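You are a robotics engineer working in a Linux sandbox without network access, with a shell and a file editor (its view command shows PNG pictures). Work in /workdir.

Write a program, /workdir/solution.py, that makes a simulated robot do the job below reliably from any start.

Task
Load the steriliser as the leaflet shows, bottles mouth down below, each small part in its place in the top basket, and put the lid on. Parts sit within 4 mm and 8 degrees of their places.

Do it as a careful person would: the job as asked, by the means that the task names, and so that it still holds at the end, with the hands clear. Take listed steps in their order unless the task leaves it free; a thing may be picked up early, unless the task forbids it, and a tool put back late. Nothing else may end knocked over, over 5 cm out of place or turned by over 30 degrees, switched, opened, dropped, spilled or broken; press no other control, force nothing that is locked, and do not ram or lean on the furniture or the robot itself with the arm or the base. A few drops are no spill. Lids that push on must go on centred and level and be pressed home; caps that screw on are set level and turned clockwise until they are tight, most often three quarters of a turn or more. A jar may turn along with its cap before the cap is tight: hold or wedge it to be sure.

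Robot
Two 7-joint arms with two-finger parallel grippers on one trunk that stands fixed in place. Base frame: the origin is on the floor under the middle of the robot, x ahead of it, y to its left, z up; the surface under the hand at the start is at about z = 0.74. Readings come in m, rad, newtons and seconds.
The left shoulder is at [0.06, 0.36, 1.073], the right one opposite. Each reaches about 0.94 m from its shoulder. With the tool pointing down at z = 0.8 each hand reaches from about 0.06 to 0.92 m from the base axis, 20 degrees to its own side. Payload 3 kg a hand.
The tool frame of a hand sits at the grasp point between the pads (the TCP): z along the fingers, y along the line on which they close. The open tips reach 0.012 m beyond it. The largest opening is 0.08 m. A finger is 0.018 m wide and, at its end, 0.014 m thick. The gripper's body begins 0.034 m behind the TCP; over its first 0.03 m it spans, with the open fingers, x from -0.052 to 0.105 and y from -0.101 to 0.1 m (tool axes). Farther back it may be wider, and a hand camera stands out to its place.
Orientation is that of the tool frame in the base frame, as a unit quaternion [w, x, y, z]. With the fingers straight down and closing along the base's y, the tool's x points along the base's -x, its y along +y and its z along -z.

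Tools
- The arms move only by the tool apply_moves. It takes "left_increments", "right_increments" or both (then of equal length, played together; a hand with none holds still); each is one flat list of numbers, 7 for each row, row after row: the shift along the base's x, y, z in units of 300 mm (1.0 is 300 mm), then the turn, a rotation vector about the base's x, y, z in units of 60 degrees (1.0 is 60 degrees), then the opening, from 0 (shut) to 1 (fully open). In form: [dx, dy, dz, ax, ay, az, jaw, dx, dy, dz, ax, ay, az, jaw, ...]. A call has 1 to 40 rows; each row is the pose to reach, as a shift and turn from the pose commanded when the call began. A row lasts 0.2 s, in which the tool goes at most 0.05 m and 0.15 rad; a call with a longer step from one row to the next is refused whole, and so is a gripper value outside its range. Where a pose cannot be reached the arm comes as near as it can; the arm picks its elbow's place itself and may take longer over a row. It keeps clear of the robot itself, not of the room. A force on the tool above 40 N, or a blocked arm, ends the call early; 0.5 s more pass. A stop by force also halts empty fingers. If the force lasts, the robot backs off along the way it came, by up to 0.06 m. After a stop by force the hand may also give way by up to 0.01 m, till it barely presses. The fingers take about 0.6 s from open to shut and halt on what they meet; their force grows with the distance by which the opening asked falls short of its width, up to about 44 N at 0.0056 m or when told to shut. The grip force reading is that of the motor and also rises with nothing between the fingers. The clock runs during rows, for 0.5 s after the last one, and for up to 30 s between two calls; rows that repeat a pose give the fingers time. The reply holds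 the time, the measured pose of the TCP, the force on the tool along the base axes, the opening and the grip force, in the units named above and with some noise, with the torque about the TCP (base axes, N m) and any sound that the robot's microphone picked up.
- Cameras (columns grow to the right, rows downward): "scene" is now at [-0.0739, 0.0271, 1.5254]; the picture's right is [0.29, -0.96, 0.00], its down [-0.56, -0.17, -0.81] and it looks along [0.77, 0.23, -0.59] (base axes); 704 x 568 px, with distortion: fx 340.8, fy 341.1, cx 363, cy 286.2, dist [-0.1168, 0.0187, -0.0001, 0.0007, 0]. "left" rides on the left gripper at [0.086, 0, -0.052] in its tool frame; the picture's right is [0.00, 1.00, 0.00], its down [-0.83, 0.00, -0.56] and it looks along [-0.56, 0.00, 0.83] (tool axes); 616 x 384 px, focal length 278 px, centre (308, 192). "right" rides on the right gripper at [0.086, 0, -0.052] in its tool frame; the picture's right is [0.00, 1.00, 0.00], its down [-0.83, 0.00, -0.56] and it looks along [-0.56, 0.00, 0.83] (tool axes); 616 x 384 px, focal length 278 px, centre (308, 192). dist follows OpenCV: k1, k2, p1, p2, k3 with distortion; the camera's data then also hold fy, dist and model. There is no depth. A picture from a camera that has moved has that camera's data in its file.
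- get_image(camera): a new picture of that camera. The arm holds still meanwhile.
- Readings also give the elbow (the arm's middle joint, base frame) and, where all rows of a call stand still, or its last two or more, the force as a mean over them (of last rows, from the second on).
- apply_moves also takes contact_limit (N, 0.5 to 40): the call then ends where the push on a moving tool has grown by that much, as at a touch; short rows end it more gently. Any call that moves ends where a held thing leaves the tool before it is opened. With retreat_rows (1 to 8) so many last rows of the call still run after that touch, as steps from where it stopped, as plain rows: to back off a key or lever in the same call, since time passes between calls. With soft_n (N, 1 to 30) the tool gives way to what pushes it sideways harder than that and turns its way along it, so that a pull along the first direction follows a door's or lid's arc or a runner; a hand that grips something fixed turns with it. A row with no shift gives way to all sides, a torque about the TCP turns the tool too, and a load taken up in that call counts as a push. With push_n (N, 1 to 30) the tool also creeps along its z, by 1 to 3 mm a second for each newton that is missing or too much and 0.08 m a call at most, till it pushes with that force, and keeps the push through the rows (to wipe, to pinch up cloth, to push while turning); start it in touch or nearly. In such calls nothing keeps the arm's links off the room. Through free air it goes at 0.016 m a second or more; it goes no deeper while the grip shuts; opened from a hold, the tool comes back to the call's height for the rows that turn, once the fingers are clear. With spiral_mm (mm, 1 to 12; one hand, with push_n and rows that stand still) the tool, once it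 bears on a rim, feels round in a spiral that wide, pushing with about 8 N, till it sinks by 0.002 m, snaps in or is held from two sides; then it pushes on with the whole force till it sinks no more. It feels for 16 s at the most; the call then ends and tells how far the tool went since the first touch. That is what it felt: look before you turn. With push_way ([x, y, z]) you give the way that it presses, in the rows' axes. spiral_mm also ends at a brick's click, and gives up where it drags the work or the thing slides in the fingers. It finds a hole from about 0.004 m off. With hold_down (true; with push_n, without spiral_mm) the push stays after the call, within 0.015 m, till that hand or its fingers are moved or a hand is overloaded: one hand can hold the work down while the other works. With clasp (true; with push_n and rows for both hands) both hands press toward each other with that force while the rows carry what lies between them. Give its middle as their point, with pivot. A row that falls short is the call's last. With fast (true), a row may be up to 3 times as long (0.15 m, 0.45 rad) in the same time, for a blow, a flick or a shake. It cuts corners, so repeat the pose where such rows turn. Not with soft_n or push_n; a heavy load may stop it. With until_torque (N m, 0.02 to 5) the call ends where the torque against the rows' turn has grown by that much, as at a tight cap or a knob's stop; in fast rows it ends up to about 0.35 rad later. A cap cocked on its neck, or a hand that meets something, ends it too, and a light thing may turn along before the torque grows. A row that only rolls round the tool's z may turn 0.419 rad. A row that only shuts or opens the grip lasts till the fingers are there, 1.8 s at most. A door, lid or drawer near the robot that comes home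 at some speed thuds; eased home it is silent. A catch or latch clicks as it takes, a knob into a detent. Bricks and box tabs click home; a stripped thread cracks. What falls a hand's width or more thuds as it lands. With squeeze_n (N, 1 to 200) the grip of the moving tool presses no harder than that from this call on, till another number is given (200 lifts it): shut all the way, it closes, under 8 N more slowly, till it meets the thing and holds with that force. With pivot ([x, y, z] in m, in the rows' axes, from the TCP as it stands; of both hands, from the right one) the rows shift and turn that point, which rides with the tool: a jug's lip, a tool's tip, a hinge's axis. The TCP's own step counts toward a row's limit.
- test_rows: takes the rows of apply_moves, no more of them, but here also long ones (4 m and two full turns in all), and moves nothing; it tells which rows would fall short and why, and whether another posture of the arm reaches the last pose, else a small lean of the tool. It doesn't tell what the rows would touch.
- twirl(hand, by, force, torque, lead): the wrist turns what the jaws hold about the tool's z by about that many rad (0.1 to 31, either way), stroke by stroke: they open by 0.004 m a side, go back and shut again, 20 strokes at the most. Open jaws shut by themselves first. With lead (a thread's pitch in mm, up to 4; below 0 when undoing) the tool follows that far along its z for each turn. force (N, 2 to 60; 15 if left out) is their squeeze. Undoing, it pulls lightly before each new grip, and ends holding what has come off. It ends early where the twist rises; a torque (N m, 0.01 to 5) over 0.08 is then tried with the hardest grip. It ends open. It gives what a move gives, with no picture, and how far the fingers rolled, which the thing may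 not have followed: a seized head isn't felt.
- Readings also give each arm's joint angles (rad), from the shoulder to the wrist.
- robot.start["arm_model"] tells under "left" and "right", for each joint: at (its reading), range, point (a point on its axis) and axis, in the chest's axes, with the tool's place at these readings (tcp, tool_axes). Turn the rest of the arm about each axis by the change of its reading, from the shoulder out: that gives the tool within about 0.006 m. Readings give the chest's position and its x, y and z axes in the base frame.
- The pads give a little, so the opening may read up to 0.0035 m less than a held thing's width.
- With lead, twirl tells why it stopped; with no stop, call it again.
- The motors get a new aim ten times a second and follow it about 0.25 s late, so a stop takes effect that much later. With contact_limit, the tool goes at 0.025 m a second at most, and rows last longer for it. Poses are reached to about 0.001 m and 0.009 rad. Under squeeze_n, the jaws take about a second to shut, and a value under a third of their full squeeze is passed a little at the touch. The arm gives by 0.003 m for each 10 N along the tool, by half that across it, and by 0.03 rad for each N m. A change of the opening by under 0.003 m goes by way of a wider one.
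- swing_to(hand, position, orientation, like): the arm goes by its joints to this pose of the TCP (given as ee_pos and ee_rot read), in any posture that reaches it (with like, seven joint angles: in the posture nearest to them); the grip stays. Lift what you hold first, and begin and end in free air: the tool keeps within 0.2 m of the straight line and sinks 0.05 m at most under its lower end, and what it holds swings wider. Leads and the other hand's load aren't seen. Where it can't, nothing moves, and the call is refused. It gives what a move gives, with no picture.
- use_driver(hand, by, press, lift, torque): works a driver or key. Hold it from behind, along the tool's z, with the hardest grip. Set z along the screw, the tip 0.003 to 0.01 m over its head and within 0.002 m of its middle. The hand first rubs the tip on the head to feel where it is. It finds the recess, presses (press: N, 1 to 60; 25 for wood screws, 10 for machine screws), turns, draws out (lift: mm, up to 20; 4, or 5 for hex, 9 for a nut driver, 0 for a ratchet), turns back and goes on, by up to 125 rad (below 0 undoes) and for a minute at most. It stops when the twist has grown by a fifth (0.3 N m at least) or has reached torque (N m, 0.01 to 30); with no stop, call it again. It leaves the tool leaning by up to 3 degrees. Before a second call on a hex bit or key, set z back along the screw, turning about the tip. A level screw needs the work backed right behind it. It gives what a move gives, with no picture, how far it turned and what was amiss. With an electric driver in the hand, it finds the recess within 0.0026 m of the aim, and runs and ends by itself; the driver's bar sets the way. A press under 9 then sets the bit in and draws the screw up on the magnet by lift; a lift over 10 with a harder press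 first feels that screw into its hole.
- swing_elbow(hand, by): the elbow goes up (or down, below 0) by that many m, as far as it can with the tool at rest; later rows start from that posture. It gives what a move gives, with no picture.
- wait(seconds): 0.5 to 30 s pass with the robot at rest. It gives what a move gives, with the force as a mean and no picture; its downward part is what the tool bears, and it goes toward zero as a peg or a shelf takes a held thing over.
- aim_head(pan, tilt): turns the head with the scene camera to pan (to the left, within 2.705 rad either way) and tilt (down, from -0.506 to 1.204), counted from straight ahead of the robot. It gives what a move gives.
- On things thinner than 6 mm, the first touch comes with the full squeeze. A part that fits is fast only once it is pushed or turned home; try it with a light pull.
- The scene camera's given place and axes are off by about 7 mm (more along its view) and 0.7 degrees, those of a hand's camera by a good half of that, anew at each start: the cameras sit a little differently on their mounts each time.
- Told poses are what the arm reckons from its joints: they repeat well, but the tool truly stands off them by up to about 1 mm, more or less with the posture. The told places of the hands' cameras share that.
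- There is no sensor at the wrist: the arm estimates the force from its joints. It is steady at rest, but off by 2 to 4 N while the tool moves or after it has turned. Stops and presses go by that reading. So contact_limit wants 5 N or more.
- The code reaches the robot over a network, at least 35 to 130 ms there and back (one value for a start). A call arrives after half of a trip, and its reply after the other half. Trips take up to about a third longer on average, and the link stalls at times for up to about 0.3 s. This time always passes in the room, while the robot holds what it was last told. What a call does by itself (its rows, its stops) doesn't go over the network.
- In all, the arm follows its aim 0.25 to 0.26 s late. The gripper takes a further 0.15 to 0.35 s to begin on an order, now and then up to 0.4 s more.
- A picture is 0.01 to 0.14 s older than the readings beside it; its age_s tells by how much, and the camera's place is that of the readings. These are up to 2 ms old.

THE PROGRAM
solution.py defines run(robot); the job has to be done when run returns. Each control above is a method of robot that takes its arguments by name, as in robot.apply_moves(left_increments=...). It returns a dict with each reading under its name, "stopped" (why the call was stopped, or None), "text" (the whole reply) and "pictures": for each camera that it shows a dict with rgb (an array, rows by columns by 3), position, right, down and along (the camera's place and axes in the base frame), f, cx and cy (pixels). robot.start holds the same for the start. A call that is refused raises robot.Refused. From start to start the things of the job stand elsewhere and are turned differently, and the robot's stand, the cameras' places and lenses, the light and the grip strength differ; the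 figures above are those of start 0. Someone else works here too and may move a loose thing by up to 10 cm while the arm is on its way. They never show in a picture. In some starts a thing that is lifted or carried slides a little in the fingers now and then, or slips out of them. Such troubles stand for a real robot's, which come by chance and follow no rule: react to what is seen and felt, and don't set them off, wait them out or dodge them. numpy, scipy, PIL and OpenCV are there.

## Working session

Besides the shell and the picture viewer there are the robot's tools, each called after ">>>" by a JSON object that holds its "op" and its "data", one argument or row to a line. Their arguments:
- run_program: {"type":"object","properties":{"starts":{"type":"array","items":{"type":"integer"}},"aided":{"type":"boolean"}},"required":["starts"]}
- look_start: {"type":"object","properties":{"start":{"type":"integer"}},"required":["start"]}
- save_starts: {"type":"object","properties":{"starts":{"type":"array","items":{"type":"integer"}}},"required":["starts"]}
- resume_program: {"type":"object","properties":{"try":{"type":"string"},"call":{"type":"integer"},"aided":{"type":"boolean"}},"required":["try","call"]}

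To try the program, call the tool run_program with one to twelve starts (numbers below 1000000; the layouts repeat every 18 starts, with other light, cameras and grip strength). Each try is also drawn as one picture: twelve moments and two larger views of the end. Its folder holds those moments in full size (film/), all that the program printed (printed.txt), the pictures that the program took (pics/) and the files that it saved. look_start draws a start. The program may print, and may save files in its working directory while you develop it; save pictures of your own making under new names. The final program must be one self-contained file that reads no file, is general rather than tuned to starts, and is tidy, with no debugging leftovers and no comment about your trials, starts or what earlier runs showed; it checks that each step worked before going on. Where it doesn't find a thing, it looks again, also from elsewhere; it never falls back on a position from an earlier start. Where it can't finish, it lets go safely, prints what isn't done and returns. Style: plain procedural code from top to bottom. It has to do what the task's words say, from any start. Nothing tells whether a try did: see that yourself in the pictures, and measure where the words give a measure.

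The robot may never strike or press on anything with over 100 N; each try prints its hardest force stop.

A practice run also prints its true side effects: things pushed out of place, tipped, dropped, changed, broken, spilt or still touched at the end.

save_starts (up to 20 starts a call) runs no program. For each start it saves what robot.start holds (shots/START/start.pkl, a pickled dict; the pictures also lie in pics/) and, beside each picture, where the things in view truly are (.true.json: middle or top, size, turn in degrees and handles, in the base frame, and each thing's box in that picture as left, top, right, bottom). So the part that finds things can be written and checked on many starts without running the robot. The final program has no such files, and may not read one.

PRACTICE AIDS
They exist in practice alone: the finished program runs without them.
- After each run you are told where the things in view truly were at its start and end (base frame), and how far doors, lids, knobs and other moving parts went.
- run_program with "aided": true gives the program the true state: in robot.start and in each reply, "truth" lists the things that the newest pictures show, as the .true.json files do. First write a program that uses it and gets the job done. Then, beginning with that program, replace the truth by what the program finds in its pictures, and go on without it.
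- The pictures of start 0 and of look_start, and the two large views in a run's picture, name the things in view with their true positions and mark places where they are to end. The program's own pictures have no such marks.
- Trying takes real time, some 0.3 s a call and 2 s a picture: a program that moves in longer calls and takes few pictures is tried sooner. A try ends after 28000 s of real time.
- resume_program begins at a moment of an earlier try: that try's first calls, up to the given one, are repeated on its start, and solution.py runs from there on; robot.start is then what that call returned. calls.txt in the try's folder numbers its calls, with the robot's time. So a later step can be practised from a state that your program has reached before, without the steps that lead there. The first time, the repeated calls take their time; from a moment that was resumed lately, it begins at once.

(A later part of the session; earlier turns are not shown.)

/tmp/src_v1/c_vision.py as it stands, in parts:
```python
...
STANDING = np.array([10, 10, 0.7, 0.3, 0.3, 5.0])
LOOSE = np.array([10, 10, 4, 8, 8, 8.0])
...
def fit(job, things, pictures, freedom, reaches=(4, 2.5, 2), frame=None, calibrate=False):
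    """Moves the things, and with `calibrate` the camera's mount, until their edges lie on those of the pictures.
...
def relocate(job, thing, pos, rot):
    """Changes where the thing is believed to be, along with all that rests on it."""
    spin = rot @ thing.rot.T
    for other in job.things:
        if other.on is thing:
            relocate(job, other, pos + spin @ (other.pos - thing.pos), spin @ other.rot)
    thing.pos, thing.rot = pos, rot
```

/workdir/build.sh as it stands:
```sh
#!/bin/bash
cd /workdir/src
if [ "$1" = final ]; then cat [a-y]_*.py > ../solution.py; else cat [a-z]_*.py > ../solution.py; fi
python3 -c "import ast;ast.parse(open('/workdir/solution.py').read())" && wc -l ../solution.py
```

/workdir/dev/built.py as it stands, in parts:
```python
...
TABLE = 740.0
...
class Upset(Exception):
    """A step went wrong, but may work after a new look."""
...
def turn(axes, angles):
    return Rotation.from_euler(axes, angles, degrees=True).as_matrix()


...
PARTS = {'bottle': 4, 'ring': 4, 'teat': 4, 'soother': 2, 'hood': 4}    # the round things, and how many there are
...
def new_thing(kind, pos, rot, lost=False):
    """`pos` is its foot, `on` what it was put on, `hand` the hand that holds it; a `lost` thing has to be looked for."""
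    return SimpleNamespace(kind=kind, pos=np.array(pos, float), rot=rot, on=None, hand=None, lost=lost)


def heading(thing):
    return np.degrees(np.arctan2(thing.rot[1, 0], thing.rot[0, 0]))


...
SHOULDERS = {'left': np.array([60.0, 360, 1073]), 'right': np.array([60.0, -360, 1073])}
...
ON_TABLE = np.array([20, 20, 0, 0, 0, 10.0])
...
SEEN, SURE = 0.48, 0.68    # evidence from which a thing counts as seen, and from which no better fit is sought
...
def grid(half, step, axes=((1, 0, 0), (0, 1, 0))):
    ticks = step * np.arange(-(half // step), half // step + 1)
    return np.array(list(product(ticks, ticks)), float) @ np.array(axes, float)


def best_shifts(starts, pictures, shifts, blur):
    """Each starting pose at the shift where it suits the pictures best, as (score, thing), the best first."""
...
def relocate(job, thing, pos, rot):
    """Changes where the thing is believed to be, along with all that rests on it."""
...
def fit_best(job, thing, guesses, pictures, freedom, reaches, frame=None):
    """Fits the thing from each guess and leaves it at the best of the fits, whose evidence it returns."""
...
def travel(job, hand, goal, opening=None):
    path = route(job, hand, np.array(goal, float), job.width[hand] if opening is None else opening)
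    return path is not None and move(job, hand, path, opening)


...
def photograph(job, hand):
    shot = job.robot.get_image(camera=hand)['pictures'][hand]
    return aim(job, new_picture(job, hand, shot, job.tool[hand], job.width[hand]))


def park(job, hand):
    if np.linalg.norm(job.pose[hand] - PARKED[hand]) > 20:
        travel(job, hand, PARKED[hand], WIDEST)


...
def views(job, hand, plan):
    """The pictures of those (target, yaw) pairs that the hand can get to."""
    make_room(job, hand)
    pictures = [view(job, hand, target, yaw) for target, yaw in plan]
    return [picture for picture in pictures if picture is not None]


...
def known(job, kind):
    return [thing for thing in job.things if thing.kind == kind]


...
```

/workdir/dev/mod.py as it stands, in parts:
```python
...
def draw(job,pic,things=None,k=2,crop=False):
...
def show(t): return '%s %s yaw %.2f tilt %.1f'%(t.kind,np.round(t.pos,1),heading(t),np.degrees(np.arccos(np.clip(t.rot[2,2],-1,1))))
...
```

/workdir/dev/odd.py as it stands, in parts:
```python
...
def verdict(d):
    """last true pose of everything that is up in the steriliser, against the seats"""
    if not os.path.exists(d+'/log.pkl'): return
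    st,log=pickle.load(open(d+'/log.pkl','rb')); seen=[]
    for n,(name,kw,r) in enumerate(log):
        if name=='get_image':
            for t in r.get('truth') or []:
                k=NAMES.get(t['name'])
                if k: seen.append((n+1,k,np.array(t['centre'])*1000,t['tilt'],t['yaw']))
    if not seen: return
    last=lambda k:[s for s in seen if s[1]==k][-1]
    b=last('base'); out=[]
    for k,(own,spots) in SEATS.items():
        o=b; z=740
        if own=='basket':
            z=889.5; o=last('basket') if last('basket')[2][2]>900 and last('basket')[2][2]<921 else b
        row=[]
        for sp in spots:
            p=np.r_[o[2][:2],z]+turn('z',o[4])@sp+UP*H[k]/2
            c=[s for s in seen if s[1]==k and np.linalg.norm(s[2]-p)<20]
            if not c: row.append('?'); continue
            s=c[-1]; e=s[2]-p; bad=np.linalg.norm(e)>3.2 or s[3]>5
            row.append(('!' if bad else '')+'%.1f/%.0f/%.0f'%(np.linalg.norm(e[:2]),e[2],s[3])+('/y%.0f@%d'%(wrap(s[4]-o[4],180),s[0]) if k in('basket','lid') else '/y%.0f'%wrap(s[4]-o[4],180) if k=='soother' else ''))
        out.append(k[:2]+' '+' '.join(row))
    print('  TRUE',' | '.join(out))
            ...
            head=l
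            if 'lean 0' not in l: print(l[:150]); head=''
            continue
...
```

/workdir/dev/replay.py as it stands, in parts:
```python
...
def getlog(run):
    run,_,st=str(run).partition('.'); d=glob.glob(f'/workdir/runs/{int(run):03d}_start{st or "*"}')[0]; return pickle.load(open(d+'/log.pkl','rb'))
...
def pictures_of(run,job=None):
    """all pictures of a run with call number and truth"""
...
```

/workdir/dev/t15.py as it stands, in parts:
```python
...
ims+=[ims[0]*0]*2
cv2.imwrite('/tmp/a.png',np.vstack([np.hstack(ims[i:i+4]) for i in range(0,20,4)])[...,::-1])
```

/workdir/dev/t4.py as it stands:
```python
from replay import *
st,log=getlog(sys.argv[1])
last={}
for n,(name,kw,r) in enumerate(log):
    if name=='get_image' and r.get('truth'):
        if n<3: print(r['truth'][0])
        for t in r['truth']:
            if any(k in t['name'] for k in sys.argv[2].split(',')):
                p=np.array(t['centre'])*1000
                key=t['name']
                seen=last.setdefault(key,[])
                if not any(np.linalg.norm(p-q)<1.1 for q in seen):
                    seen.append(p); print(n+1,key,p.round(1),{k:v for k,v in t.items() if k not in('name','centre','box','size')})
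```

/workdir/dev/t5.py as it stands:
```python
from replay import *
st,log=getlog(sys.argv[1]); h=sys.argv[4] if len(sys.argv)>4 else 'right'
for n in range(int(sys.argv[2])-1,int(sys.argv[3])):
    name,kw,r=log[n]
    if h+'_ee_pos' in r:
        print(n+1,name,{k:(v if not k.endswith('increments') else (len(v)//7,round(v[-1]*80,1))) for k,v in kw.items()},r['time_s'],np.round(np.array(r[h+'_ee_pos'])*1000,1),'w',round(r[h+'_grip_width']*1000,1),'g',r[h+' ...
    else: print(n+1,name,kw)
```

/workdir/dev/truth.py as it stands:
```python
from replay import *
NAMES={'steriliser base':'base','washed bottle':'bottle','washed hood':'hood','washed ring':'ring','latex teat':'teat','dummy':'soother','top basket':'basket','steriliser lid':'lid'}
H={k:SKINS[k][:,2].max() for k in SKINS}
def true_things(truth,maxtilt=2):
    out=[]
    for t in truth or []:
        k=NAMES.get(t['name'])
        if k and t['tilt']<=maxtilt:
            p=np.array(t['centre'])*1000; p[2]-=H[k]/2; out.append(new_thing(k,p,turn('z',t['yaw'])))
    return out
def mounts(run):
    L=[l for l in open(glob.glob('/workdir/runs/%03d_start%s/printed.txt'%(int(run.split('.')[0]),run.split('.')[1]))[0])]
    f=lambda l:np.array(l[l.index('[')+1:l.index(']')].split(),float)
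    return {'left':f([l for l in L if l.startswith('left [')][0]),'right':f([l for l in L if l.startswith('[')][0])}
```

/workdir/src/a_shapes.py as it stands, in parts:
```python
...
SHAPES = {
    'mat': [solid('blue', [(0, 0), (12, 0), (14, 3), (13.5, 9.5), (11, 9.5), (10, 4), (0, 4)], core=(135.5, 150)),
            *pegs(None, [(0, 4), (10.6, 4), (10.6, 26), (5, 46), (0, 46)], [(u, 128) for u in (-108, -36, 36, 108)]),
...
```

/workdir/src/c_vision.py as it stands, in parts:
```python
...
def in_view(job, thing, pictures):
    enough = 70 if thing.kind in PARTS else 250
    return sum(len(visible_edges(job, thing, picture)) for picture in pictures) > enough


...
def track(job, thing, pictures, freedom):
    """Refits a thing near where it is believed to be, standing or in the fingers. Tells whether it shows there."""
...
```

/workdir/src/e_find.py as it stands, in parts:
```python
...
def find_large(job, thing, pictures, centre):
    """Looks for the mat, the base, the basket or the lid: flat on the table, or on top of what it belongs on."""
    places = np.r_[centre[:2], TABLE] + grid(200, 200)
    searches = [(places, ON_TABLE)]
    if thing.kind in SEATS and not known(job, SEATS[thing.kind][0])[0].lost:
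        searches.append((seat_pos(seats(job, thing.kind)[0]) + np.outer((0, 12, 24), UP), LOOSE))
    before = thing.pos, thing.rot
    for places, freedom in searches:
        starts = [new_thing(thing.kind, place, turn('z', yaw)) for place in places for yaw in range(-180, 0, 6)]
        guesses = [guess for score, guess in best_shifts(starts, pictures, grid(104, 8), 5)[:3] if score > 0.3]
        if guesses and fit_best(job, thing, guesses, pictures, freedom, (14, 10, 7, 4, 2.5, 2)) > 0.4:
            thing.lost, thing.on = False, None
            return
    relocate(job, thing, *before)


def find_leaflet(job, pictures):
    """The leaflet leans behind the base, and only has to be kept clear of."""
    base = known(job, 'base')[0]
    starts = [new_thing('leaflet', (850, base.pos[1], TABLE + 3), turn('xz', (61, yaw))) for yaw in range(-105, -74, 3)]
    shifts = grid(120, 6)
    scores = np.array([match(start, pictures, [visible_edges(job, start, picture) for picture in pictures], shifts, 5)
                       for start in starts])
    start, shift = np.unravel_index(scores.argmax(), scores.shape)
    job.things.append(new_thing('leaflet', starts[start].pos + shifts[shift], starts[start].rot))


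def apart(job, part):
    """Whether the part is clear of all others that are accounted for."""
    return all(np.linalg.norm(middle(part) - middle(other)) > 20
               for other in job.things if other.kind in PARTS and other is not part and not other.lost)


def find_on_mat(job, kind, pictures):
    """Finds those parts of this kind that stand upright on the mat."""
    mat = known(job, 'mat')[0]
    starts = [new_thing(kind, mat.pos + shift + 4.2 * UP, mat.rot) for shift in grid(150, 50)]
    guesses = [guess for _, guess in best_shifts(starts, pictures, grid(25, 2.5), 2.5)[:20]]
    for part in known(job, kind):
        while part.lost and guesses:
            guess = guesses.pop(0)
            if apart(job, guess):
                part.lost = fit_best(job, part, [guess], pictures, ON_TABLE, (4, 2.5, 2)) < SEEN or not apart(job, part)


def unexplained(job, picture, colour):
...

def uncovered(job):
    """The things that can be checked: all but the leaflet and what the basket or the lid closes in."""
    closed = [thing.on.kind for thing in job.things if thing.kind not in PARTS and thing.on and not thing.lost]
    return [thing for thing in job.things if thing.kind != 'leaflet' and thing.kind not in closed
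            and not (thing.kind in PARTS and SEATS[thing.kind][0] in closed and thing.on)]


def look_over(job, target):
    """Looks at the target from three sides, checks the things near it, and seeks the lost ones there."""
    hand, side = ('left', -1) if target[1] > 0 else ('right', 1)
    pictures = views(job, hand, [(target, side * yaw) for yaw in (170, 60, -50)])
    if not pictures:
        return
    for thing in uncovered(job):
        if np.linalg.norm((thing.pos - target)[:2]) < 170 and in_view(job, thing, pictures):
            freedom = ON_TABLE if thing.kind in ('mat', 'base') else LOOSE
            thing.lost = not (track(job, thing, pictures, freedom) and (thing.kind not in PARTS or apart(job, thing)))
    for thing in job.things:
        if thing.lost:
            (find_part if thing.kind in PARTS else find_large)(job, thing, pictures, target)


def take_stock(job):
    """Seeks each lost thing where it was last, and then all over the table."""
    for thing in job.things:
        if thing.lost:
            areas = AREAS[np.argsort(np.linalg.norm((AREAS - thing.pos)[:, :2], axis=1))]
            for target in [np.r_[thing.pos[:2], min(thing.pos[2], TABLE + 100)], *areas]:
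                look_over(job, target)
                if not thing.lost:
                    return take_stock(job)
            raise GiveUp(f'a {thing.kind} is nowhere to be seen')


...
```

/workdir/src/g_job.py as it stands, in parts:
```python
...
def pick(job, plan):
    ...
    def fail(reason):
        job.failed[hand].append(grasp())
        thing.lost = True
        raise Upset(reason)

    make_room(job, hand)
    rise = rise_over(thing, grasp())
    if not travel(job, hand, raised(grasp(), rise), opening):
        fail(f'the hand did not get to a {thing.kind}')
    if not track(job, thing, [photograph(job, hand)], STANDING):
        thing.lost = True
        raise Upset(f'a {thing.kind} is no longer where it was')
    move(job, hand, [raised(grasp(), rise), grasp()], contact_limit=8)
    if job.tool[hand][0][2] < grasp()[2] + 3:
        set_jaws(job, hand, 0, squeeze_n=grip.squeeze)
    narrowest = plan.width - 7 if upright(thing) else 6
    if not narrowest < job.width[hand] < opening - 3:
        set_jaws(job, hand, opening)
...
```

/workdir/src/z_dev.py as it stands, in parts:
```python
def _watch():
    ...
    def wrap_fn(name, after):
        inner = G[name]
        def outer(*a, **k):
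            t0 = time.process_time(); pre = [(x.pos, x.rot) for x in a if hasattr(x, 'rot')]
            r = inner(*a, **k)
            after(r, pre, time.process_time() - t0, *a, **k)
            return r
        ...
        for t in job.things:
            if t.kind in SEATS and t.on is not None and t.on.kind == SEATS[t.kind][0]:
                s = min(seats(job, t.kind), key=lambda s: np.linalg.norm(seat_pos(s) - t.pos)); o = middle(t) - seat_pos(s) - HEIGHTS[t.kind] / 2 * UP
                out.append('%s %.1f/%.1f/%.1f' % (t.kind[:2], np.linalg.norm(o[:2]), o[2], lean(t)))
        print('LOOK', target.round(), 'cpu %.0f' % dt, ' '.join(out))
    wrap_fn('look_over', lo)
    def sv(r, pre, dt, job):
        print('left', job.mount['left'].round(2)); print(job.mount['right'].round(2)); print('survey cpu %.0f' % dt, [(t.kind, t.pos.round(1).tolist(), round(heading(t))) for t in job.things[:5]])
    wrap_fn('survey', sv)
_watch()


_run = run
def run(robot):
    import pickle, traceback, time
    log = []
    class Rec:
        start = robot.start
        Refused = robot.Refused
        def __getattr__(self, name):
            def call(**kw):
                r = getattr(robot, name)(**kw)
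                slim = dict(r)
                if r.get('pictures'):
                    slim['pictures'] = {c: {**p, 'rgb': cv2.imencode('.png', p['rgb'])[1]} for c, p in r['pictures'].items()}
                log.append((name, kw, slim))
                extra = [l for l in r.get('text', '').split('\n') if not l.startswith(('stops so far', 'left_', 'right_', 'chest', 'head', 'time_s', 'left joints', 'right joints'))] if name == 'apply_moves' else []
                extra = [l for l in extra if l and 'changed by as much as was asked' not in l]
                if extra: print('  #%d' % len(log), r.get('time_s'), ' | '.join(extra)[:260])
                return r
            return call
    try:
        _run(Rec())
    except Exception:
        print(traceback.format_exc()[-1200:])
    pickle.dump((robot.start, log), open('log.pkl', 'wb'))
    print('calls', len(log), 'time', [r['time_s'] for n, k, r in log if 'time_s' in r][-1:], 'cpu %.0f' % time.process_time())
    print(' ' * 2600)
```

```bash
cd /workdir && python3 - <<'EOF'
s=open('src/z_dev.py').read()
s=s.replace("""    wrap_fn('survey', sv)
""","""    wrap_fn('survey', sv)
    wrap_fn('begin', lambda r, *a: G.update(JOB=r))
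""")
s=s.replace("""        _run(Rec())
""","""        rec = Rec(); _run(rec)
        if 'truth' in robot.start:
            head = robot.start['head pan, tilt']; b = known(JOB, 'base')[0]
            rec.aim_head(pan=2.4, tilt=0.0); rec.get_image(camera='scene')
            for h, s in (('left', 1), ('right', -1)):
                travel(JOB, h, (b.pos[0] - 30, b.pos[1] + s * 560, 1070, 0, 5), 80); photograph(JOB, h)
            for h, s in (('left', 1), ('right', -1)):
                for d in (290, 240, 560):
                    travel(JOB, h, (b.pos[0] - 30, b.pos[1] + s * d, 1070, 0, 5), 80); photograph(JOB, h)
                park(JOB, h)
            rec.aim_head(pan=float(head[0]), tilt=float(head[1]))
""")
open('src/z_dev.py','w').write(s)
s=open('dev/odd.py').read()
s=s.replace("last=lambda k:[s for s in seen if s[1]==k][-1]","last=lambda k:([(0,k,np.zeros(3))]+[s for s in seen if s[1]==k])[-1]")
s=s.replace("if 'lean 0' not in l:","if int(l.split('lean')[1].split()[0])>3:")
s=s.replace("""            if 'lean 0'""","""            if 'lean 0'""")
s=s.replace("        if odd:\n","        if l.startswith('calls'): head=''\n        if odd:\n")
open('dev/odd.py','w').write(s)
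EOF
./build.sh; cd dev; python3 odd.py 11
```

```text
1465 ../solution.py
== 011_start0
calls 256 time [607.6] cpu 65
  TRUE bo 0.2/0/0 0.9/0/0 1.9/0/0 0.2/0/0 | ba ? | ri 0.4/1/0 0.7/1/0 0.6/1/0 0.7/1/0 | te ? 0.3/1/0 0.9/1/0 1.0/1/0 | so ? ? | ho 0.3/0/0 1.5/0/0 0.8/0/0 1.6/0/0 | li ?
== 011_start2
bottle right [ 857. -230.  744.] lean 0 [-72. -40.] cost 33 tip 75+0 yaw 40 tilt -15 w 48 cpu 0.4
   track1 bottle 0.57 [ 2.9 -0.2 -0.2] [ 0.1 -2.6  0. ]
bottle right [ 856. -158.  744.] lean 0 [ 72. -40.] cost 23 tip 75+0 yaw 10 tilt -15 w 48 cpu 0.3
   track1 bottle 0.85 [-9.4 14.2 -0.1] [0. 0. 0.]
   track1 bottle 0.54 [ 4.4 -0.6  0. ] [-0.1 -3.2  0. ]
   track3 bottle 0.72 [-4.5  0.  -1. ] [0.3 3.2 0. ]
ring right [ 729. -230.  744.] lean 0 [-52.   0.] cost 47 tip 2.5+0 yaw 20 tilt -15 w 42 cpu 0.7
   track1 ring 0.83 [-8.1  9.9  0.5] [ 0.  -0.1 -0. ]
ring right [ 729. -302.  744.] lean 0 [ 0. 56.] cost 34 tip 2.5+0 yaw 10 tilt -15 w 42 cpu 0.5
   track1 ring 0.84 [-5.5 10.2  0.4] [ 0.  -0.1  0. ]
ring right [ 729. -375.  744.] lean 0 [  0. -56.] cost 11 tip 2.5+0 yaw -20 tilt 0 w 42 cpu 0.4
   track1 ring 0.86 [-2.9 10.6  0.2] [-0. -0.  0.]
Looking again: the fingers missed a ring
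   track3 mat 0.13 UNSEEN [0. 0. 0.] [0. 0. 0.]
   track3 teat 0.71 [-7.   8.5  0.1] [ 0.  -0.8 -0. ]
   track3 teat 0.72 [-5.   8.3 -0.1] [-0.7 -0.  -0.1]
   track3 teat 0.71 [-2.7  8.6  0. ] [-0.  -0.3  0. ]
   track3 hood 0.91 [-2.8 12.3  0.1] [ 0.1  0.2 -0. ]
   track3 hood 0.88 [-6.9 12.2  0.1] [-0.1 -0.9 -0. ]
   track3 hood 0.90 [-4.9 12.2  0. ] [-0.1 -0.2 -0. ]
FIND mat found 0.89 [ 723.6 -255.9  740. ] lean 0 head -88 cpu 6
ring right [ 729. -158.  744.] lean 0 [  0. -56.] cost 11 tip 2.5+0 yaw -30 tilt 0 w 42 cpu 0.4
   track1 ring 0.81 [-8.9 10.5  0.4] [-0.1 -0.   0. ]
teat right [ 664. -159.  744.] lean 0 [-52. -56.] cost 33 tip 4.5+0 yaw 180 tilt 10 w 23 cpu 1.3
   track1 teat 0.81 [-9.   8.2 -0.1] [-0.1  0.1 -0. ]
soother right [ 601. -159.  744.] lean 0 [-104.    0.] cost 48 tip 31.5+0 yaw 130 tilt 35 w 17 cpu 0.5
   track1 soother 0.80 [-9.1  6.7  0.5] [-0.1  0.  -0. ]
soother right [ 601. -231.  744.] lean 0 [104.   0.] cost 11 tip 31.5+0 yaw 130 tilt 0 w 17 cpu 0.4
   track1 soother 0.77 [-6.8  6.3  0.2] [0.1 0.  0. ]
hood right [ 793. -158.  744.] lean 0 [104.  56.] cost 52 tip 10+5 yaw 40 tilt 0 w 41 cpu 0.4
   track1 hood 0.93 [-9.1 11.7  0.6] [-0.1  0.   0. ]
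calls 273 time [652.1] cpu 73
  TRUE bo 0.6/0/0 0.9/0/0 0.3/0/0 0.9/0/0 | ba ? | ri 0.8/1/0 1.4/1/0 1.6/1/0 1.6/1/0 | te 2.2/1/0 1.0/1/0 ? 1.1/1/0 | so ? ? | ho 2.0/0/0 1.4/0/0 1.3/0/0 1.2/0/0 | li ?
```

```bash
cd /workdir/dev && python3 t4.py 11.2 hood | head -14 | cut -c1-150; python3 t5.py 11.2 38 62 | cut -c1-230; sed -n 8,34p ../runs/011_start2/printed.txt | cut -c1-120
```

```text
{'name': 'steriliser base', 'centre': [0.68, 0.123, 0.818], 'size': [0.28, 0.19, 0.156], 'yaw': -107.0, 'tilt': 0, 'foot_top_z': [0.74, 0.896]}
2 washed hood [ 793. -158.  765.] {'yaw': -90.0, 'tilt': 0, 'foot_top_z': [0.744, 0.787]}
2 washed hood [ 793. -230.  765.] {'yaw': -90.0, 'tilt': 0, 'foot_top_z': [0.744, 0.787]}
2 washed hood [ 794. -302.  765.] {'yaw': -90.0, 'tilt': 0, 'foot_top_z': [0.744, 0.787]}
2 washed hood [ 794. -374.  765.] {'yaw': -90.0, 'tilt': 0, 'foot_top_z': [0.744, 0.787]}
30 washed hood [ 792. -229.  765.] {'yaw': -90.0, 'tilt': 0, 'foot_top_z': [0.744, 0.787]}
30 washed hood [ 793. -301.  765.] {'yaw': -90.0, 'tilt': 0, 'foot_top_z': [0.744, 0.787]}
30 washed hood [ 793. -373.  765.] {'yaw': -90.0, 'tilt': 0, 'foot_top_z': [0.744, 0.787]}
50 washed hood [ 784. -146.  765.] {'yaw': -88.0, 'tilt': 0, 'foot_top_z': [0.744, 0.787]}
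50 washed hood [ 786. -217.  765.] {'yaw': -88.0, 'tilt': 0, 'foot_top_z': [0.744, 0.787]}
50 washed hood [ 789. -290.  765.] {'yaw': -88.0, 'tilt': 0, 'foot_top_z': [0.744, 0.787]}
50 washed hood [ 791. -361.  765.] {'yaw': -88.0, 'tilt': 0, 'foot_top_z': [0.744, 0.787]}
210 washed hood [764. 206. 977.] {'yaw': -55.0, 'tilt': 0, 'foot_top_z': [0.955, 0.998]}
216 washed hood [765. 207. 915.] {'yaw': -24.0, 'tilt': 0, 'foot_top_z': [0.894, 0.937]}
38 apply_moves {'right_increments': (2, 0.0), 'squeeze_n': 22} 123.2 [ 853.9 -231.2  832.2] w 46.8 g 18.0 F [1.4, 1.0, -0.5] T [0.2, 0.07, -0.06] None
39 apply_moves {'right_increments': (20, 0.0)} 128.0 [660.5 202.9 995.8] w 46.8 g 18.5 F [2.4, 1.1, -1.4] T [0.15, 0.29, -0.2] None
40 get_image {'camera': 'right'}
41 apply_moves {'right_increments': (6, 0.0), 'contact_limit': 7} 134.6 [660.2 202.  874.3] w 46.8 g 18.0 F [-1.5, -3.0, 5.8] T [-0.12, 0.0, 0.15] None
42 apply_moves {'right_increments': (2, 57.8)} 136.4 [660.3 202.  874.2] w 58.0 g 0.0 F [0.0, -0.9, 0.4] T [-0.03, -0.07, 0.09] None
43 apply_moves {'right_increments': (4, 57.8)} 137.8 [660.2 201.8 914.3] w 58.0 g 0.0 F [-1.0, 0.6, -0.5] T [-0.2, -0.27, 0.06] None
44 get_image {'camera': 'right'}
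45 apply_moves {'right_increments': (18, 58.0)} 142.6 [ 855.9 -302.2  871.6] w 58.0 g 0.1 F [-0.6, -1.6, -0.2] T [0.17, 0.08, 0.14] None
46 get_image {'camera': 'right'}
47 apply_moves {'right_increments': (4, 58.0), 'contact_limit': 8} 145.5 [ 854.4 -301.4  832.1] w 58.0 g 0.1 F [-0.9, -0.8, 1.5] T [0.03, -0.32, 0.05] None
48 apply_moves {'right_increments': (2, 0.0), 'squeeze_n': 22} 147.6 [ 854.4 -301.5  832.1] w 46.8 g 18.0 F [-0.8, -1.4, 1.0] T [0.11, -0.3, 0.08] None
49 apply_moves {'right_increments': (15, 0.0)} 151.2 [696.3  42.1 995.5] w 46.8 g 17.5 F [0.9, -0.7, 0.0] T [-0.08, -0.08, -0.07] None
50 get_image {'camera': 'right'}
51 apply_moves {'right_increments': (6, 0.0), 'contact_limit': 7} 157.7 [696.1  41.8 873.9] w 46.8 g 18.6 F [-1.6, 1.9, 4.4] T [-0.11, -0.05, 0.04] None
52 apply_moves {'right_increments': (2, 57.8)} 159.4 [696.1  41.8 873.9] w 58.0 g 0.1 F [-0.9, 1.6, -0.9] T [-0.08, -0.05, 0.07] None
53 apply_moves {'right_increments': (4, 57.8)} 160.8 [696.   41.8 913.6] w 58.0 g 0.1 F [-1.1, -1.4, -1.1] T [0.21, -0.14, 0.19] None
54 get_image {'camera': 'right'}
55 apply_moves {'right_increments': (15, 58.0)} 164.9 [ 855.  -158.7  872.1] w 58.0 g 0.0 F [-0.1, 1.2, -0.1] T [-0.1, 0.22, -0.01] None
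56 get_image {'camera': 'right'}
57 apply_moves {'right_increments': (4, 58.0), 'contact_limit': 8} 168.3 [ 845.5 -144.2  832.8] w 58.0 g 0.0 F [1.2, -1.7, 0.8] T [0.21, -0.13, 0.13] None
58 apply_moves {'right_increments': (2, 0.0), 'squeeze_n': 22} 170.5 [ 845.5 -144.2  832.9] w 47.3 g 17.6 F [0.9, -2.7, 3.6] T [0.35, -0.19, 0.19] None
59 apply_moves {'right_increments': (16, 0.0)} 174.4 [619.2  64.8 996.6] w 47.1 g 18.4 F [0.1, -2.2, 0.1] T [0.38, 0.05, 0.07] None
60 get_image {'camera': 'right'}
61 apply_moves {'right_increments': (6, 0.0), 'contact_limit': 7} 181.0 [618.4  64.7 875.3] w 47.1 g 18.1 F [-0.7, -0.2, 1.1] T [-0.16, -0.4, 0.15] stopped in row 6 (right hand): the force on the tool changed by as much as was ask
62 apply_moves {'right_increments': (2, 58.1)} 182.4 [618.4  64.7 875.2] w 58.0 g 0.0 F [0.3, -0.3, 1.1] T [-0.16, -0.29, 0.15] None
bottle right [ 857. -374.  744.] lean 0 [-72.  40.] cost 65 tip 75+0 yaw 40 tilt -25 w 48 cpu 0.5
   track1 bottle 0.74 [-0.5 -0.1 -0.2] [-0.  0. -0.]
   in hand bottle 0.77 [-0.7 -0.2  0.5] [ 0.2 -0.1 -0.1]
   let go [-0.1 -0.1  3.9] drop 4 yaw 33 tilt -25
   track1 bottle 0.74 [1.5 0.  0.1] [ 0.9 -2.2  0. ]
bottle right [ 857. -230.  744.] lean 0 [-72. -40.] cost 33 tip 75+0 yaw 40 tilt -15 w 48 cpu 0.4
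   track1 bottle 0.84 [-1.1 -0.3 -0.1] [-0. -0.  0.]
   in hand bottle 0.67 [-0.5  0.1  0.4] [-0.   0.1  0. ]
   track1 base 0.78 [ 0.  -0.7  0. ] [ 0.   0.  -0.1]
   let go [ 0.  -0.1  0.4] drop 0 yaw 13 tilt -15
   track1 bottle 0.57 [ 2.9 -0.2 -0.2] [ 0.1 -2.6  0. ]
bottle right [ 857. -302.  744.] lean 0 [72. 40.] cost 14 tip 75+0 yaw 10 tilt -10 w 48 cpu 0.3
   track1 bottle 0.86 [-1.3  0.1 -0.1] [0. 0. 0.]
   in hand bottle 0.68 [-0.8 -0.4  0.3] [ 0.3 -0.4 -0. ]
   track1 base 0.76 [-0.4  0.1  0. ] [0.  0.  0.1]
   let go [ 0.2 -0.2  0.1] drop 0 yaw 13 tilt -10
   track1 bottle 0.61 [-0.4  0.   0.2] [-0.   0.2  0. ]
bottle right [ 856. -158.  744.] lean 0 [ 72. -40.] cost 23 tip 75+0 yaw 10 tilt -15 w 48 cpu 0.3
   track1 bottle 0.85 [-9.4 14.2 -0.1] [0. 0. 0.]
   in hand bottle 0.69 [-0.2  0.3  0.5] [-0. -0.  0.]
   track1 base 0.80 [ 0.2 -0.1  0. ] [ 0.   0.  -0.1]
   let go [-0.7  0.5  0.5] drop 0 yaw 13 tilt -15
   track1 bottle 0.54 [ 4.4 -0.6  0. ] [-0.1 -3.2  0. ]
   track3 base 0.89 [1.3 1.  0. ] [ 0.  0. -0.]
   track3 bottle 0.74 [-3.5 -1.  -0.3] [-0.3  2.6 -0. ]
   track3 bottle 0.74 [-0.2 -0.4 -0.5] [-0.1 -0.   0. ]
   track3 bottle 0.72 [-4.5  0.  -1. ] [0.3 3.2 0. ]
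```

```bash
cd /workdir/dev && python3 - <<'EOF'
from truth import *
np.set_printoptions(suppress=True)
st,log=getlog('11.2')
for n in (29,39,49,59):
    r=np.array(log[n-1][1]['right_increments']).reshape(-1,7); print(n,(r[:7,:3]*300).round().tolist(), log[n-1][2]['time_s']-log[n-2][2]['time_s'],len(r))
EOF
grep -n "def route" -A22 /tmp/src_v1/d_motion.py | head -60
```

```text
29 [[0.0, 0.0, 23.0], [0.0, 0.0, 23.0], [-24.0, 0.0, 57.0], [-63.0, 0.0, 68.0], [-103.0, 0.0, 78.0], [-135.0, 0.0, 86.0], [-135.0, 38.0, 96.0]] 5.300000000000011 23
39 [[0.0, 0.0, 25.0], [0.0, 0.0, 25.0], [-16.0, 0.0, 51.0], [-47.0, 0.0, 66.0], [-87.0, 0.0, 81.0], [-127.0, 0.0, 96.0], [-134.0, 0.0, 99.0]] 4.799999999999997 20
49 [[0.0, 0.0, 24.0], [0.0, 0.0, 24.0], [0.0, 0.0, 27.0], [-15.0, 33.0, 47.0], [-30.0, 66.0, 66.0], [-46.0, 99.0, 85.0], [-61.0, 132.0, 105.0]] 3.5999999999999943 15
59 [[0.0, 0.0, 23.0], [0.0, 0.0, 45.0], [0.0, 0.0, 45.0], [-24.0, 0.0, 63.0], [-63.0, 0.0, 82.0], [-102.0, 0.0, 100.0], [-126.0, 0.0, 111.0]] 3.9000000000000057 16
73:def route(job, hand, goal, opening):
74-    """Poses that lead up, over whatever is in the way, and down to the goal; None if there is no such way."""
75-    start = job.pose[hand]
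76-    points = np.concatenate([hand_points(opening), hand_points(job.width[hand]), load_points(job, hand)])
77-    for margin in (14, 4):
78-        heights = height_map(job, margin)
79-        for x in (np.inf, 720, 600, 480):
80-            corners = np.array([start, start, goal, goal])
81-            corners[1:3, 0] = np.minimum(corners[1:3, 0], x)
82-            path = subdivide(corners, 8, 3)
83-            needed = path[:, 2] - gaps(hand, path, points, heights) + 4 + margin
84-            needed[[0, -1]] = np.maximum(needed[[0, -1]], (start[2], goal[2]))
85-            rests = taut(needed)
86-            path[:, 2] = np.interp(np.arange(len(path)), rests, needed[rests])
87-            if attainable(job, hand, path[1:]).all():
88-                return np.concatenate([path, [goal]])
89-    return None
90-
91-
92-# ------------------------------------------------------------------------------------------------------- moving
93-
94-def take_readings(job, reply):
95-    for hand in SHOULDERS:
```

```bash
cd /workdir && head -7 runs/011_start2/printed.txt | cut -c1-260; cd dev; python3 - <<'EOF'
from truth import *
np.set_printoptions(suppress=True)
st,log=getlog('11.0')
for n in (29,39,49,59):
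    r=np.array(log[n-1][1]['right_increments']).reshape(-1,7); print(n,(r[:5,:3]*300).round().tolist())
EOF
```

```text
FIND mat found 0.46 [ 709.9 -280.5  740. ] lean 0 head -180 cpu 2
FIND base found 0.67 [675.2 118.9 740. ] lean 0 head -106 cpu 6
FIND basket found 0.85 [655.1 502.2 740. ] lean 0 head -96 cpu 9
FIND lid found 0.73 [913.1 519.5 740. ] lean 0 head -84 cpu 3
left [-1.66  6.27  1.13  0.35 -0.42 -0.01]
[ 1.42  1.81 -2.65 -0.39 -0.16  0.11]
survey cpu 35 [('mat', [714.1, -280.2, 740.0], -180), ('base', [680.2, 122.9, 740.0], -107), ('basket', [659.4, 497.7, 740.0], -96), ('lid', [915.7, 514.8, 740.0], -84), ('leaflet', [838.0, 122.8, 743.0], -90)]
29 [[0.0, 0.0, 30.0], [0.0, 0.0, 60.0], [0.0, 0.0, 60.0], [0.0, 0.0, 74.0], [-7.0, 18.0, 108.0]]
39 [[0.0, 0.0, 30.0], [0.0, 0.0, 60.0], [0.0, 0.0, 60.0], [0.0, 0.0, 73.0], [-9.0, 16.0, 106.0]]
49 [[0.0, 0.0, 30.0], [0.0, 0.0, 60.0], [0.0, 0.0, 60.0], [0.0, 0.0, 71.0], [-14.0, 18.0, 106.0]]
59 [[0.0, 0.0, 30.0], [0.0, 0.0, 60.0], [0.0, 0.0, 60.0], [0.0, 0.0, 65.0], [-30.0, 17.0, 90.0]]
```

```bash
cd /workdir && python3 - <<'EOF'
import re
s=open('src/e_find.py').read()
old=s[s.index("    before = thing.pos, thing.rot\n"):s.index("def find_leaflet")]
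new='''    before = thing.pos, thing.rot
    for places, freedom in searches:
        starts = [new_thing(thing.kind, place, turn('z', yaw)) for place in places for yaw in range(-180, 0, 6)]
        guesses = [guess for score, guess in best_shifts(starts, pictures, grid(104, 8), 5)[:3] if score > 0.3]
        if thing.kind == 'mat':    # it is nearly square, and only its pegs tell which way round it lies
            guesses += [new_thing('mat', guess.pos, guess.rot @ turn('z', yaw))
                        for guess in guesses[:1] for yaw in (90, 180, 270)]
        if guesses and fit_best(job, thing, guesses, pictures, freedom, (14, 10, 7, 4, 2.5, 2)) > SEEN:
            thing.lost, thing.on = False, None
            return
    relocate(job, thing, *before)


'''
s=s.replace(old,new)
open('src/e_find.py','w').write(s)
EOF
cd dev && cat > t17.py <<'EOF'
from truth import *
fb=built.fit_best
def fit_best2(job,thing,guesses,pictures,*a):
    out=[]
    for g in guesses: s=fb(job,thing,[g],pictures,*a); out.append('%.0f:%.2f'%(heading(thing),s))
    print('  ',thing.kind,' '.join(out),end=';'); return fb(job,thing,guesses,pictures,*a)
built.fit_best=fit_best2
for run in sys.argv[1].split(','):
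    job,out,get=pictures_of(run); P={h:[get([o[1] for o in out].index(h))] for h in SHOULDERS}
    print(run,[p[0].tool[0].round().tolist() for p in P.values()] if run in('7.0','11.0') else '',end='')
    sides = {'mat': ('right', -280), 'base': ('right', 0), 'basket': ('left', 400), 'lid': ('left', 400)}
    job.things = [new_thing(kind, (720, y, TABLE), np.eye(3), lost=True) for kind, (_, y) in sides.items()]
    for t in job.things: find_large(job,t,P[sides[t.kind][0]],t.pos)
    print([t.kind for t in job.things if t.lost],flush=True)
EOF
(python3 t17.py 7.0,7.5,7.7,8.1,8.3,8.4 > /tmp/f1.txt 2>&1 &); sleep 1; python3 t17.py 11.0,11.2,8.6,8.8,8.9,8.10,8.11 > /tmp/f2.txt 2>&1; cat /tmp/f1.txt /tmp/f2.txt
```

```text
7.0 [[540.0, 450.0, 1070.0], [540.0, -170.0, 1070.0]]   mat -90:0.71 -90:0.42 180:0.43 0:0.50 90:0.69 -180:0.22;   base -77:0.82 -77:0.82 -74:0.49;   basket -87:0.87 -87:0.87 -87:0.87;   lid -100:0.74 -100:0.74 -100:0.74;[]
7.5    mat -90:0.77 179:0.45 -90:0.28 -1:0.46 89:0.67 179:0.46;   base -99:0.79 -99:0.78 -49:0.14;   basket -91:0.87 -91:0.87 -91:0.87;   lid -100:0.78 -100:0.78 -100:0.78;[]
7.7    mat -90:0.73 -89:0.40 -180:0.41 1:0.36 90:0.71 -179:0.37;   base -105:0.74 -105:0.72 -105:0.74;   basket -88:0.85 -88:0.85 -88:0.85;   lid -97:0.70 -97:0.70 -97:0.70;[]
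8.1    mat -90:0.37 -179:0.49 -90:0.15 0:0.48 90:0.38 -179:0.49;   base -89:0.67 174:0.07 -51:0.02;   basket -87:0.83 -87:0.83 -87:0.83;   lid -100:0.73 -100:0.72 -100:0.72;[]
8.3    mat -91:0.77 -91:0.41 179:0.44 -0:0.43 89:0.76 180:0.43;   base -87:0.82 -87:0.82 -87:0.82;   basket -94:0.83 -94:0.84 -94:0.83;   lid -95:0.61 -95:0.61 -95:0.60;[]
8.4    mat -90:0.77 -90:0.45 180:0.51 -0:0.48 90:0.76 180:0.51;   base -107:0.72 -107:0.74 -104:0.16;   basket -88:0.62 -88:0.62 -88:0.63;   lid -89:0.75 -89:0.73 -89:0.73;[]
11.0 [[540.0, 450.0, 1070.0], [539.0, -170.0, 1070.0]]   mat -90:0.71 -90:0.43 180:0.45 -0:0.52 90:0.60 180:0.51;   base -77:0.84 -77:0.84 -74:0.43;   basket -87:0.87 -87:0.87 -87:0.87;   lid -101:0.73 -101:0.73 -101:0.73;[]
11.2    mat -90:0.32 -180:0.46 -89:0.24 0:0.44 90:0.31 -179:0.43;   base -106:0.63 -106:0.67 -63:0.15;   basket -96:0.85 -96:0.85 -96:0.85;   lid -84:0.73 -84:0.73 -84:0.73;['mat']
8.6    mat -89:0.78 180:0.45 -90:0.25 -0:0.43 90:0.74 180:0.42;   base -85:0.81 -85:0.81 -85:0.81;   basket -84:0.84 -84:0.84 -84:0.84;   lid -95:0.75 -95:0.75 -95:0.75;[]
8.8    mat -90:0.74 -90:0.43 180:0.43 -0:0.41 90:0.71 180:0.40;   base -111:0.76 -111:0.76 -111:0.76;   basket -90:0.83 -89:0.84 -89:0.84;   lid -73:0.76 -73:0.77 -73:0.75;[]
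8.9    mat -91:0.74 -90:0.40 180:0.41 -0:0.37 90:0.65 180:0.38;   base -84:0.79 -84:0.79 -84:0.79;   basket -79:0.84 -79:0.84 -79:0.84;   lid -101:0.72 -101:0.72 -101:0.72;[]
8.10    mat -89:0.31 -179:0.47 -88:0.20 1:0.48 91:0.30 -179:0.47;   base -100:0.49 -100:0.60 -100:0.59;   basket -98:0.85 -98:0.85 -98:0.85;   lid -86:0.77 -86:0.77 -86:0.78;['mat']
8.11    mat -90:0.73 180:0.46 -90:0.25 -0:0.44 90:0.71 180:0.45;   base -107:0.58 -57:0.05 -107:0.64;   basket -95:0.83 -95:0.83 -95:0.83;   lid -104:0.74 -104:0.74 -104:0.73;[]
```

```bash
cd /workdir/dev && cat > t18.py <<'EOF'
from truth import *
ims=[]
for run,pos in (('11.2',(729.5,-265)),('8.10',(728,-269))):
    job,out,get=pictures_of(run); p=get([o[1] for o in out].index('right'))
    t=new_thing('mat',(720,-280,740),np.eye(3)); job.things=[t]
    starts = [new_thing('mat', place, turn('z', yaw)) for place in np.r_[720,-280,740]+grid(200,200) for yaw in range(-180, 0, 6)]
    G=best_shifts(starts,[p],grid(104,8),5)[:6]; print([(round(s,2),show(g)) for s,g in G])
    print(fit_best(job,t,[G[0][1]],[p],ON_TABLE,(14,10,7,4,2.5,2)),show(t)); ims.append(draw(job,p,[t],k=1))
    print(fit_best(job,t,[new_thing('mat',(*pos,740),turn('z',-90))],[p],ON_TABLE,(7,4,2.5,2)),show(t)); ims.append(draw(job,p,[t],k=1))
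cv2.imwrite('/tmp/a.png',np.vstack([np.hstack(ims[i:i+2]) for i in (0,2)])[...,::-1])
EOF
python3 t18.py
```

```text
[(np.float64(0.73), 'mat [ 728. -264.  740.] yaw -90.00 tilt 0.0'), (np.float64(0.56), 'mat [ 712. -280.  740.] yaw -180.00 tilt 0.0'), (np.float64(0.52), 'mat [ 536. -264.  740.] yaw -90.00 tilt 0.0'), (np.float64(0.46), 'mat [ 848. -264.  740.] yaw -90.00 tilt 0.0'), (np.float64(0.41), 'mat [ 728. -272.  740.] yaw -96.00 tilt 0.0'), (np.float64(0.4), 'mat [ 720. -288.  740.] yaw -174.00 tilt 0.0')]
0.3234111499794569 mat [ 719.9 -265.3  740. ] yaw -89.58 tilt 0.0
0.5934246515157762 mat [ 724.4 -265.2  740. ] yaw -89.59 tilt 0.0
[(np.float64(0.77), 'mat [ 736. -272.  740.] yaw -90.00 tilt 0.0'), (np.float64(0.6), 'mat [ 720. -288.  740.] yaw -180.00 tilt 0.0'), (np.float64(0.5), 'mat [ 544. -272.  740.] yaw -90.00 tilt 0.0'), (np.float64(0.44), 'mat [ 816. -272.  740.] yaw -90.00 tilt 0.0'), (np.float64(0.44), 'mat [ 728. -272.  740.] yaw -84.00 tilt 0.0'), (np.float64(0.41), 'mat [ 728. -296.  740.] yaw -174.00 tilt 0.0')]
0.31201968472706293 mat [ 730.7 -272.1  740. ] yaw -88.91 tilt 0.0
0.3159104984941114 mat [ 730.7 -272.   740. ] yaw -88.89 tilt 0.0
```

View /tmp/a.png

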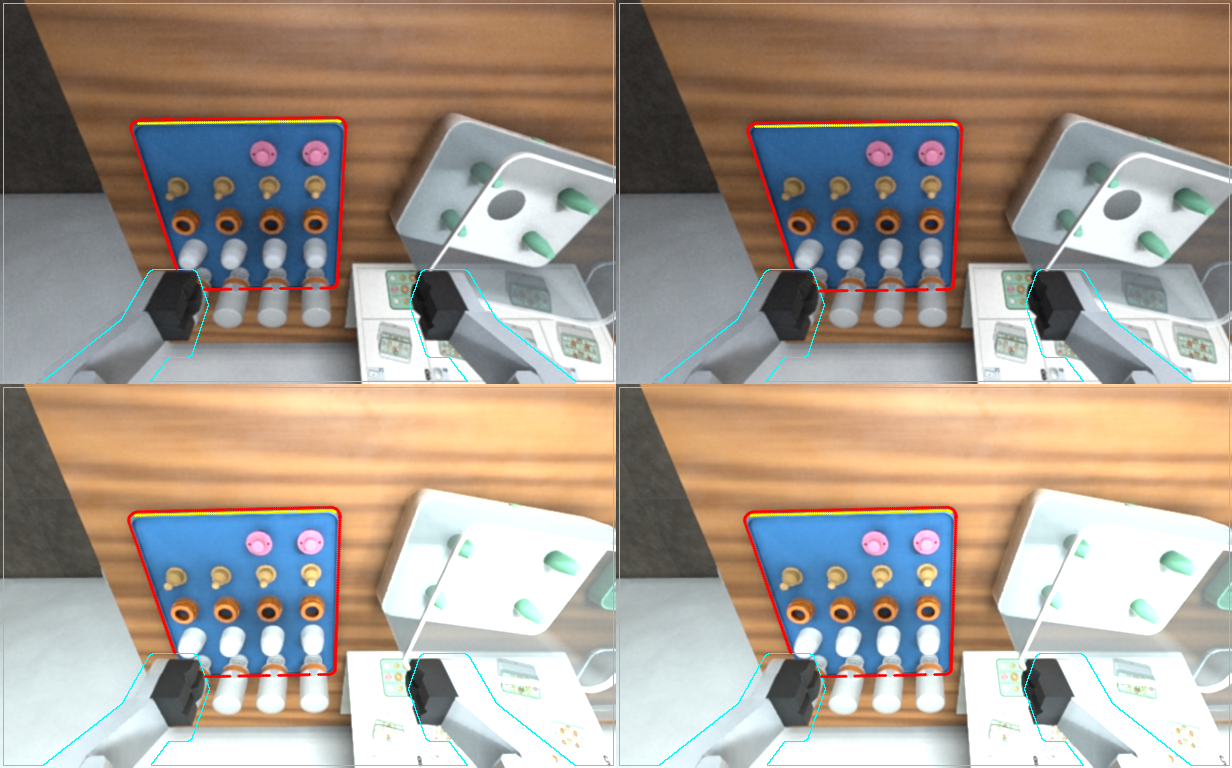

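```bash
cd /workdir && python3 - <<'EOF'
s=open('src/e_find.py').read()
old=s[s.index("        guesses = [guess for score, guess in best_shifts(starts, pictures, grid(104, 8), 5)[:3]"):s.index("        if guesses and fit_best(job, thing, guesses, pictures, freedom, (14")]
new='''        ranked = best_shifts(starts, pictures, grid(104, 8), 5)[:3]
        guesses = [guess for score, guess in ranked if score > max(0.3, 0.87 * ranked[0][0])]
'''
s=s.replace(old,new)
open('src/e_find.py','w').write(s)
s=open('src/a_shapes.py').read()
s=s.replace("(13.5, 9.5), (11, 9.5), (10, 4), (0, 4)]","(13.5, 9.5), (0, 4)]")
open('src/a_shapes.py','w').write(s)
EOF
cd dev; (python3 t17.py 7.0,7.5,7.7,8.1,8.3,8.4 > /tmp/f1.txt 2>&1 &); sleep 1; python3 t17.py 11.0,11.2,8.6,8.8,8.9,8.10,8.11 > /tmp/f2.txt 2>&1; cat /tmp/f1.txt /tmp/f2.txt
```

```text
7.0 [[540.0, 450.0, 1070.0], [540.0, -170.0, 1070.0]]   mat -90:0.64;   base -77:0.82 -77:0.82 -74:0.49;   basket -87:0.87 -87:0.87 -87:0.87;   lid -100:0.74 -100:0.74 -100:0.74;[]
7.5    mat -90:0.71;   base -99:0.79 -99:0.78 -49:0.14;   basket -91:0.87;   lid -100:0.78 -100:0.78 -100:0.78;[]
7.7    mat -90:0.71;   base -105:0.74 -105:0.72 -105:0.74;   basket -88:0.85 -88:0.85;   lid -97:0.70 -97:0.70 -97:0.70;[]
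8.1    mat -90:0.50;   base -89:0.67 174:0.07 -51:0.02;   basket -87:0.83 -87:0.83;   lid -100:0.73 -100:0.72 -100:0.72;[]
8.3    mat -90:0.74;   base -87:0.82 -87:0.82 -87:0.82;   basket -94:0.83;   lid -95:0.61 -95:0.61 -95:0.60;[]
8.4    mat -90:0.74;   base -107:0.72;   basket -88:0.62 -88:0.62;   lid -89:0.75 -89:0.73 -89:0.73;[]
11.0 [[540.0, 450.0, 1070.0], [539.0, -170.0, 1070.0]]   mat -90:0.66;   base -77:0.84 -77:0.84 -74:0.43;   basket -87:0.87 -87:0.87 -87:0.87;   lid -101:0.73 -101:0.73 -101:0.73;[]
11.2    mat -90:0.59;   base -106:0.63 -106:0.67 -63:0.15;   basket -96:0.85 -96:0.85;   lid -84:0.73 -84:0.73 -84:0.73;[]
8.6    mat -90:0.74;   base -85:0.81 -85:0.81 -85:0.81;   basket -84:0.84;   lid -95:0.75 -95:0.75 -95:0.75;[]
8.8    mat -90:0.70;   base -111:0.76 -111:0.76 -111:0.76;   basket -90:0.83 -89:0.84;   lid -73:0.76 -73:0.77 -73:0.75;[]
8.9    mat -90:0.70;   base -84:0.79 -84:0.79 -84:0.79;   basket -79:0.84;   lid -101:0.72 -101:0.72 -101:0.72;[]
8.10    mat -89:0.60;   base -100:0.49 -100:0.60 -100:0.59;   basket -98:0.85;   lid -86:0.77 -86:0.77 -86:0.78;[]
8.11    mat -90:0.71;   base -107:0.58;   basket -95:0.83 -95:0.83;   lid -104:0.74 -104:0.74 -104:0.73;[]
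```

```bash
cd /workdir && python3 - <<'EOF'
s=open('src/e_find.py').read()
old=s[s.index("    before = thing.pos, thing.rot\n"):s.index("def find_leaflet")]
new='''    before = thing.pos, thing.rot
    for (places, freedom), picture in product(searches, pictures):
        starts = [new_thing(thing.kind, place, turn('z', yaw)) for place in places for yaw in range(-180, 0, 6)]
        ranked = best_shifts(starts, [picture], grid(104, 8), 5)[:3]
        guesses = [guess for score, guess in ranked if score > max(0.3, 0.87 * ranked[0][0])]
        score = fit_best(job, thing, guesses, [picture], freedom, (14, 10, 7, 4, 2.5, 2)) if guesses else 0
        if score > SEEN - 0.05 and in_view(job, thing, [picture]):
            fit(job, [thing], pictures, freedom)
            thing.lost, thing.on = False, None
            return
    relocate(job, thing, *before)


'''
s=s.replace(old,new)
old=s[s.index("def uncovered"):s.index("def take_stock")]
new='''def uncovered(job):
    """The things that can be checked: all but the leaflet and what the basket or the lid closes in."""
    closed = [thing.on.kind for thing in job.things if thing.kind not in PARTS and thing.on and not thing.lost]
    return [thing for thing in job.things if thing.kind != 'leaflet' and thing.kind not in closed
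            and not (thing.kind in PARTS and thing.on and thing.on.kind in closed)]


def look_over(job, target):
    """Looks at the target from three sides, checks the things near it, and seeks the lost ones there."""
    hand, side = ('left', -1) if target[1] > 0 else ('right', 1)
    pictures = views(job, hand, [(target, side * yaw) for yaw in (170, 60, -50)])
    for small, find in ((False, find_large), (True, find_part)) if pictures else ():
        for thing in uncovered(job):
            near = np.linalg.norm((thing.pos - target)[:2]) < (170 if small else 250)
            if (thing.kind in PARTS) == small and near and in_view(job, thing, pictures):
                freedom = ON_TABLE if thing.kind in ('mat', 'base') else LOOSE
                thing.lost = not track(job, thing, pictures, freedom) or small and not apart(job, thing)
        for thing in job.things:
            if (thing.kind in PARTS) == small and thing.lost:
                find(job, thing, pictures, target)


'''
s=s.replace(old,new)
s=s.replace("""                part.lost = fit_best(job, part, [guess], pictures, ON_TABLE, (4, 2.5, 2)) < SEEN or not apart(job, part)
""","""                part.lost = fit_best(job, part, [guess], pictures, ON_TABLE, (4, 2.5, 2)) < SEEN or not apart(job, part)
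                part.on = mat
""")
open('src/e_find.py','w').write(s)
s=open('src/g_job.py').read()
old=s[s.index("    if not track(job, thing, [photograph(job, hand)], STANDING):"):s.index("        thing.lost = True\n        raise Upset(f'a {thing.kind} is no longer where it was')")]
new='''    before = thing.pos
    if not track(job, thing, [photograph(job, hand)], STANDING) or np.linalg.norm(thing.pos - before) > 5:
'''
s=s.replace(old,new)
open('src/g_job.py','w').write(s)
s=open('src/c_vision.py').read()
s=s.replace("    thing.pos, thing.rot = pos, rot\n\n\n\n","    thing.pos, thing.rot = pos, rot\n\n\n")
open('src/c_vision.py','w').write(s)
EOF
./build.sh
```

```text
1469 ../solution.py
```

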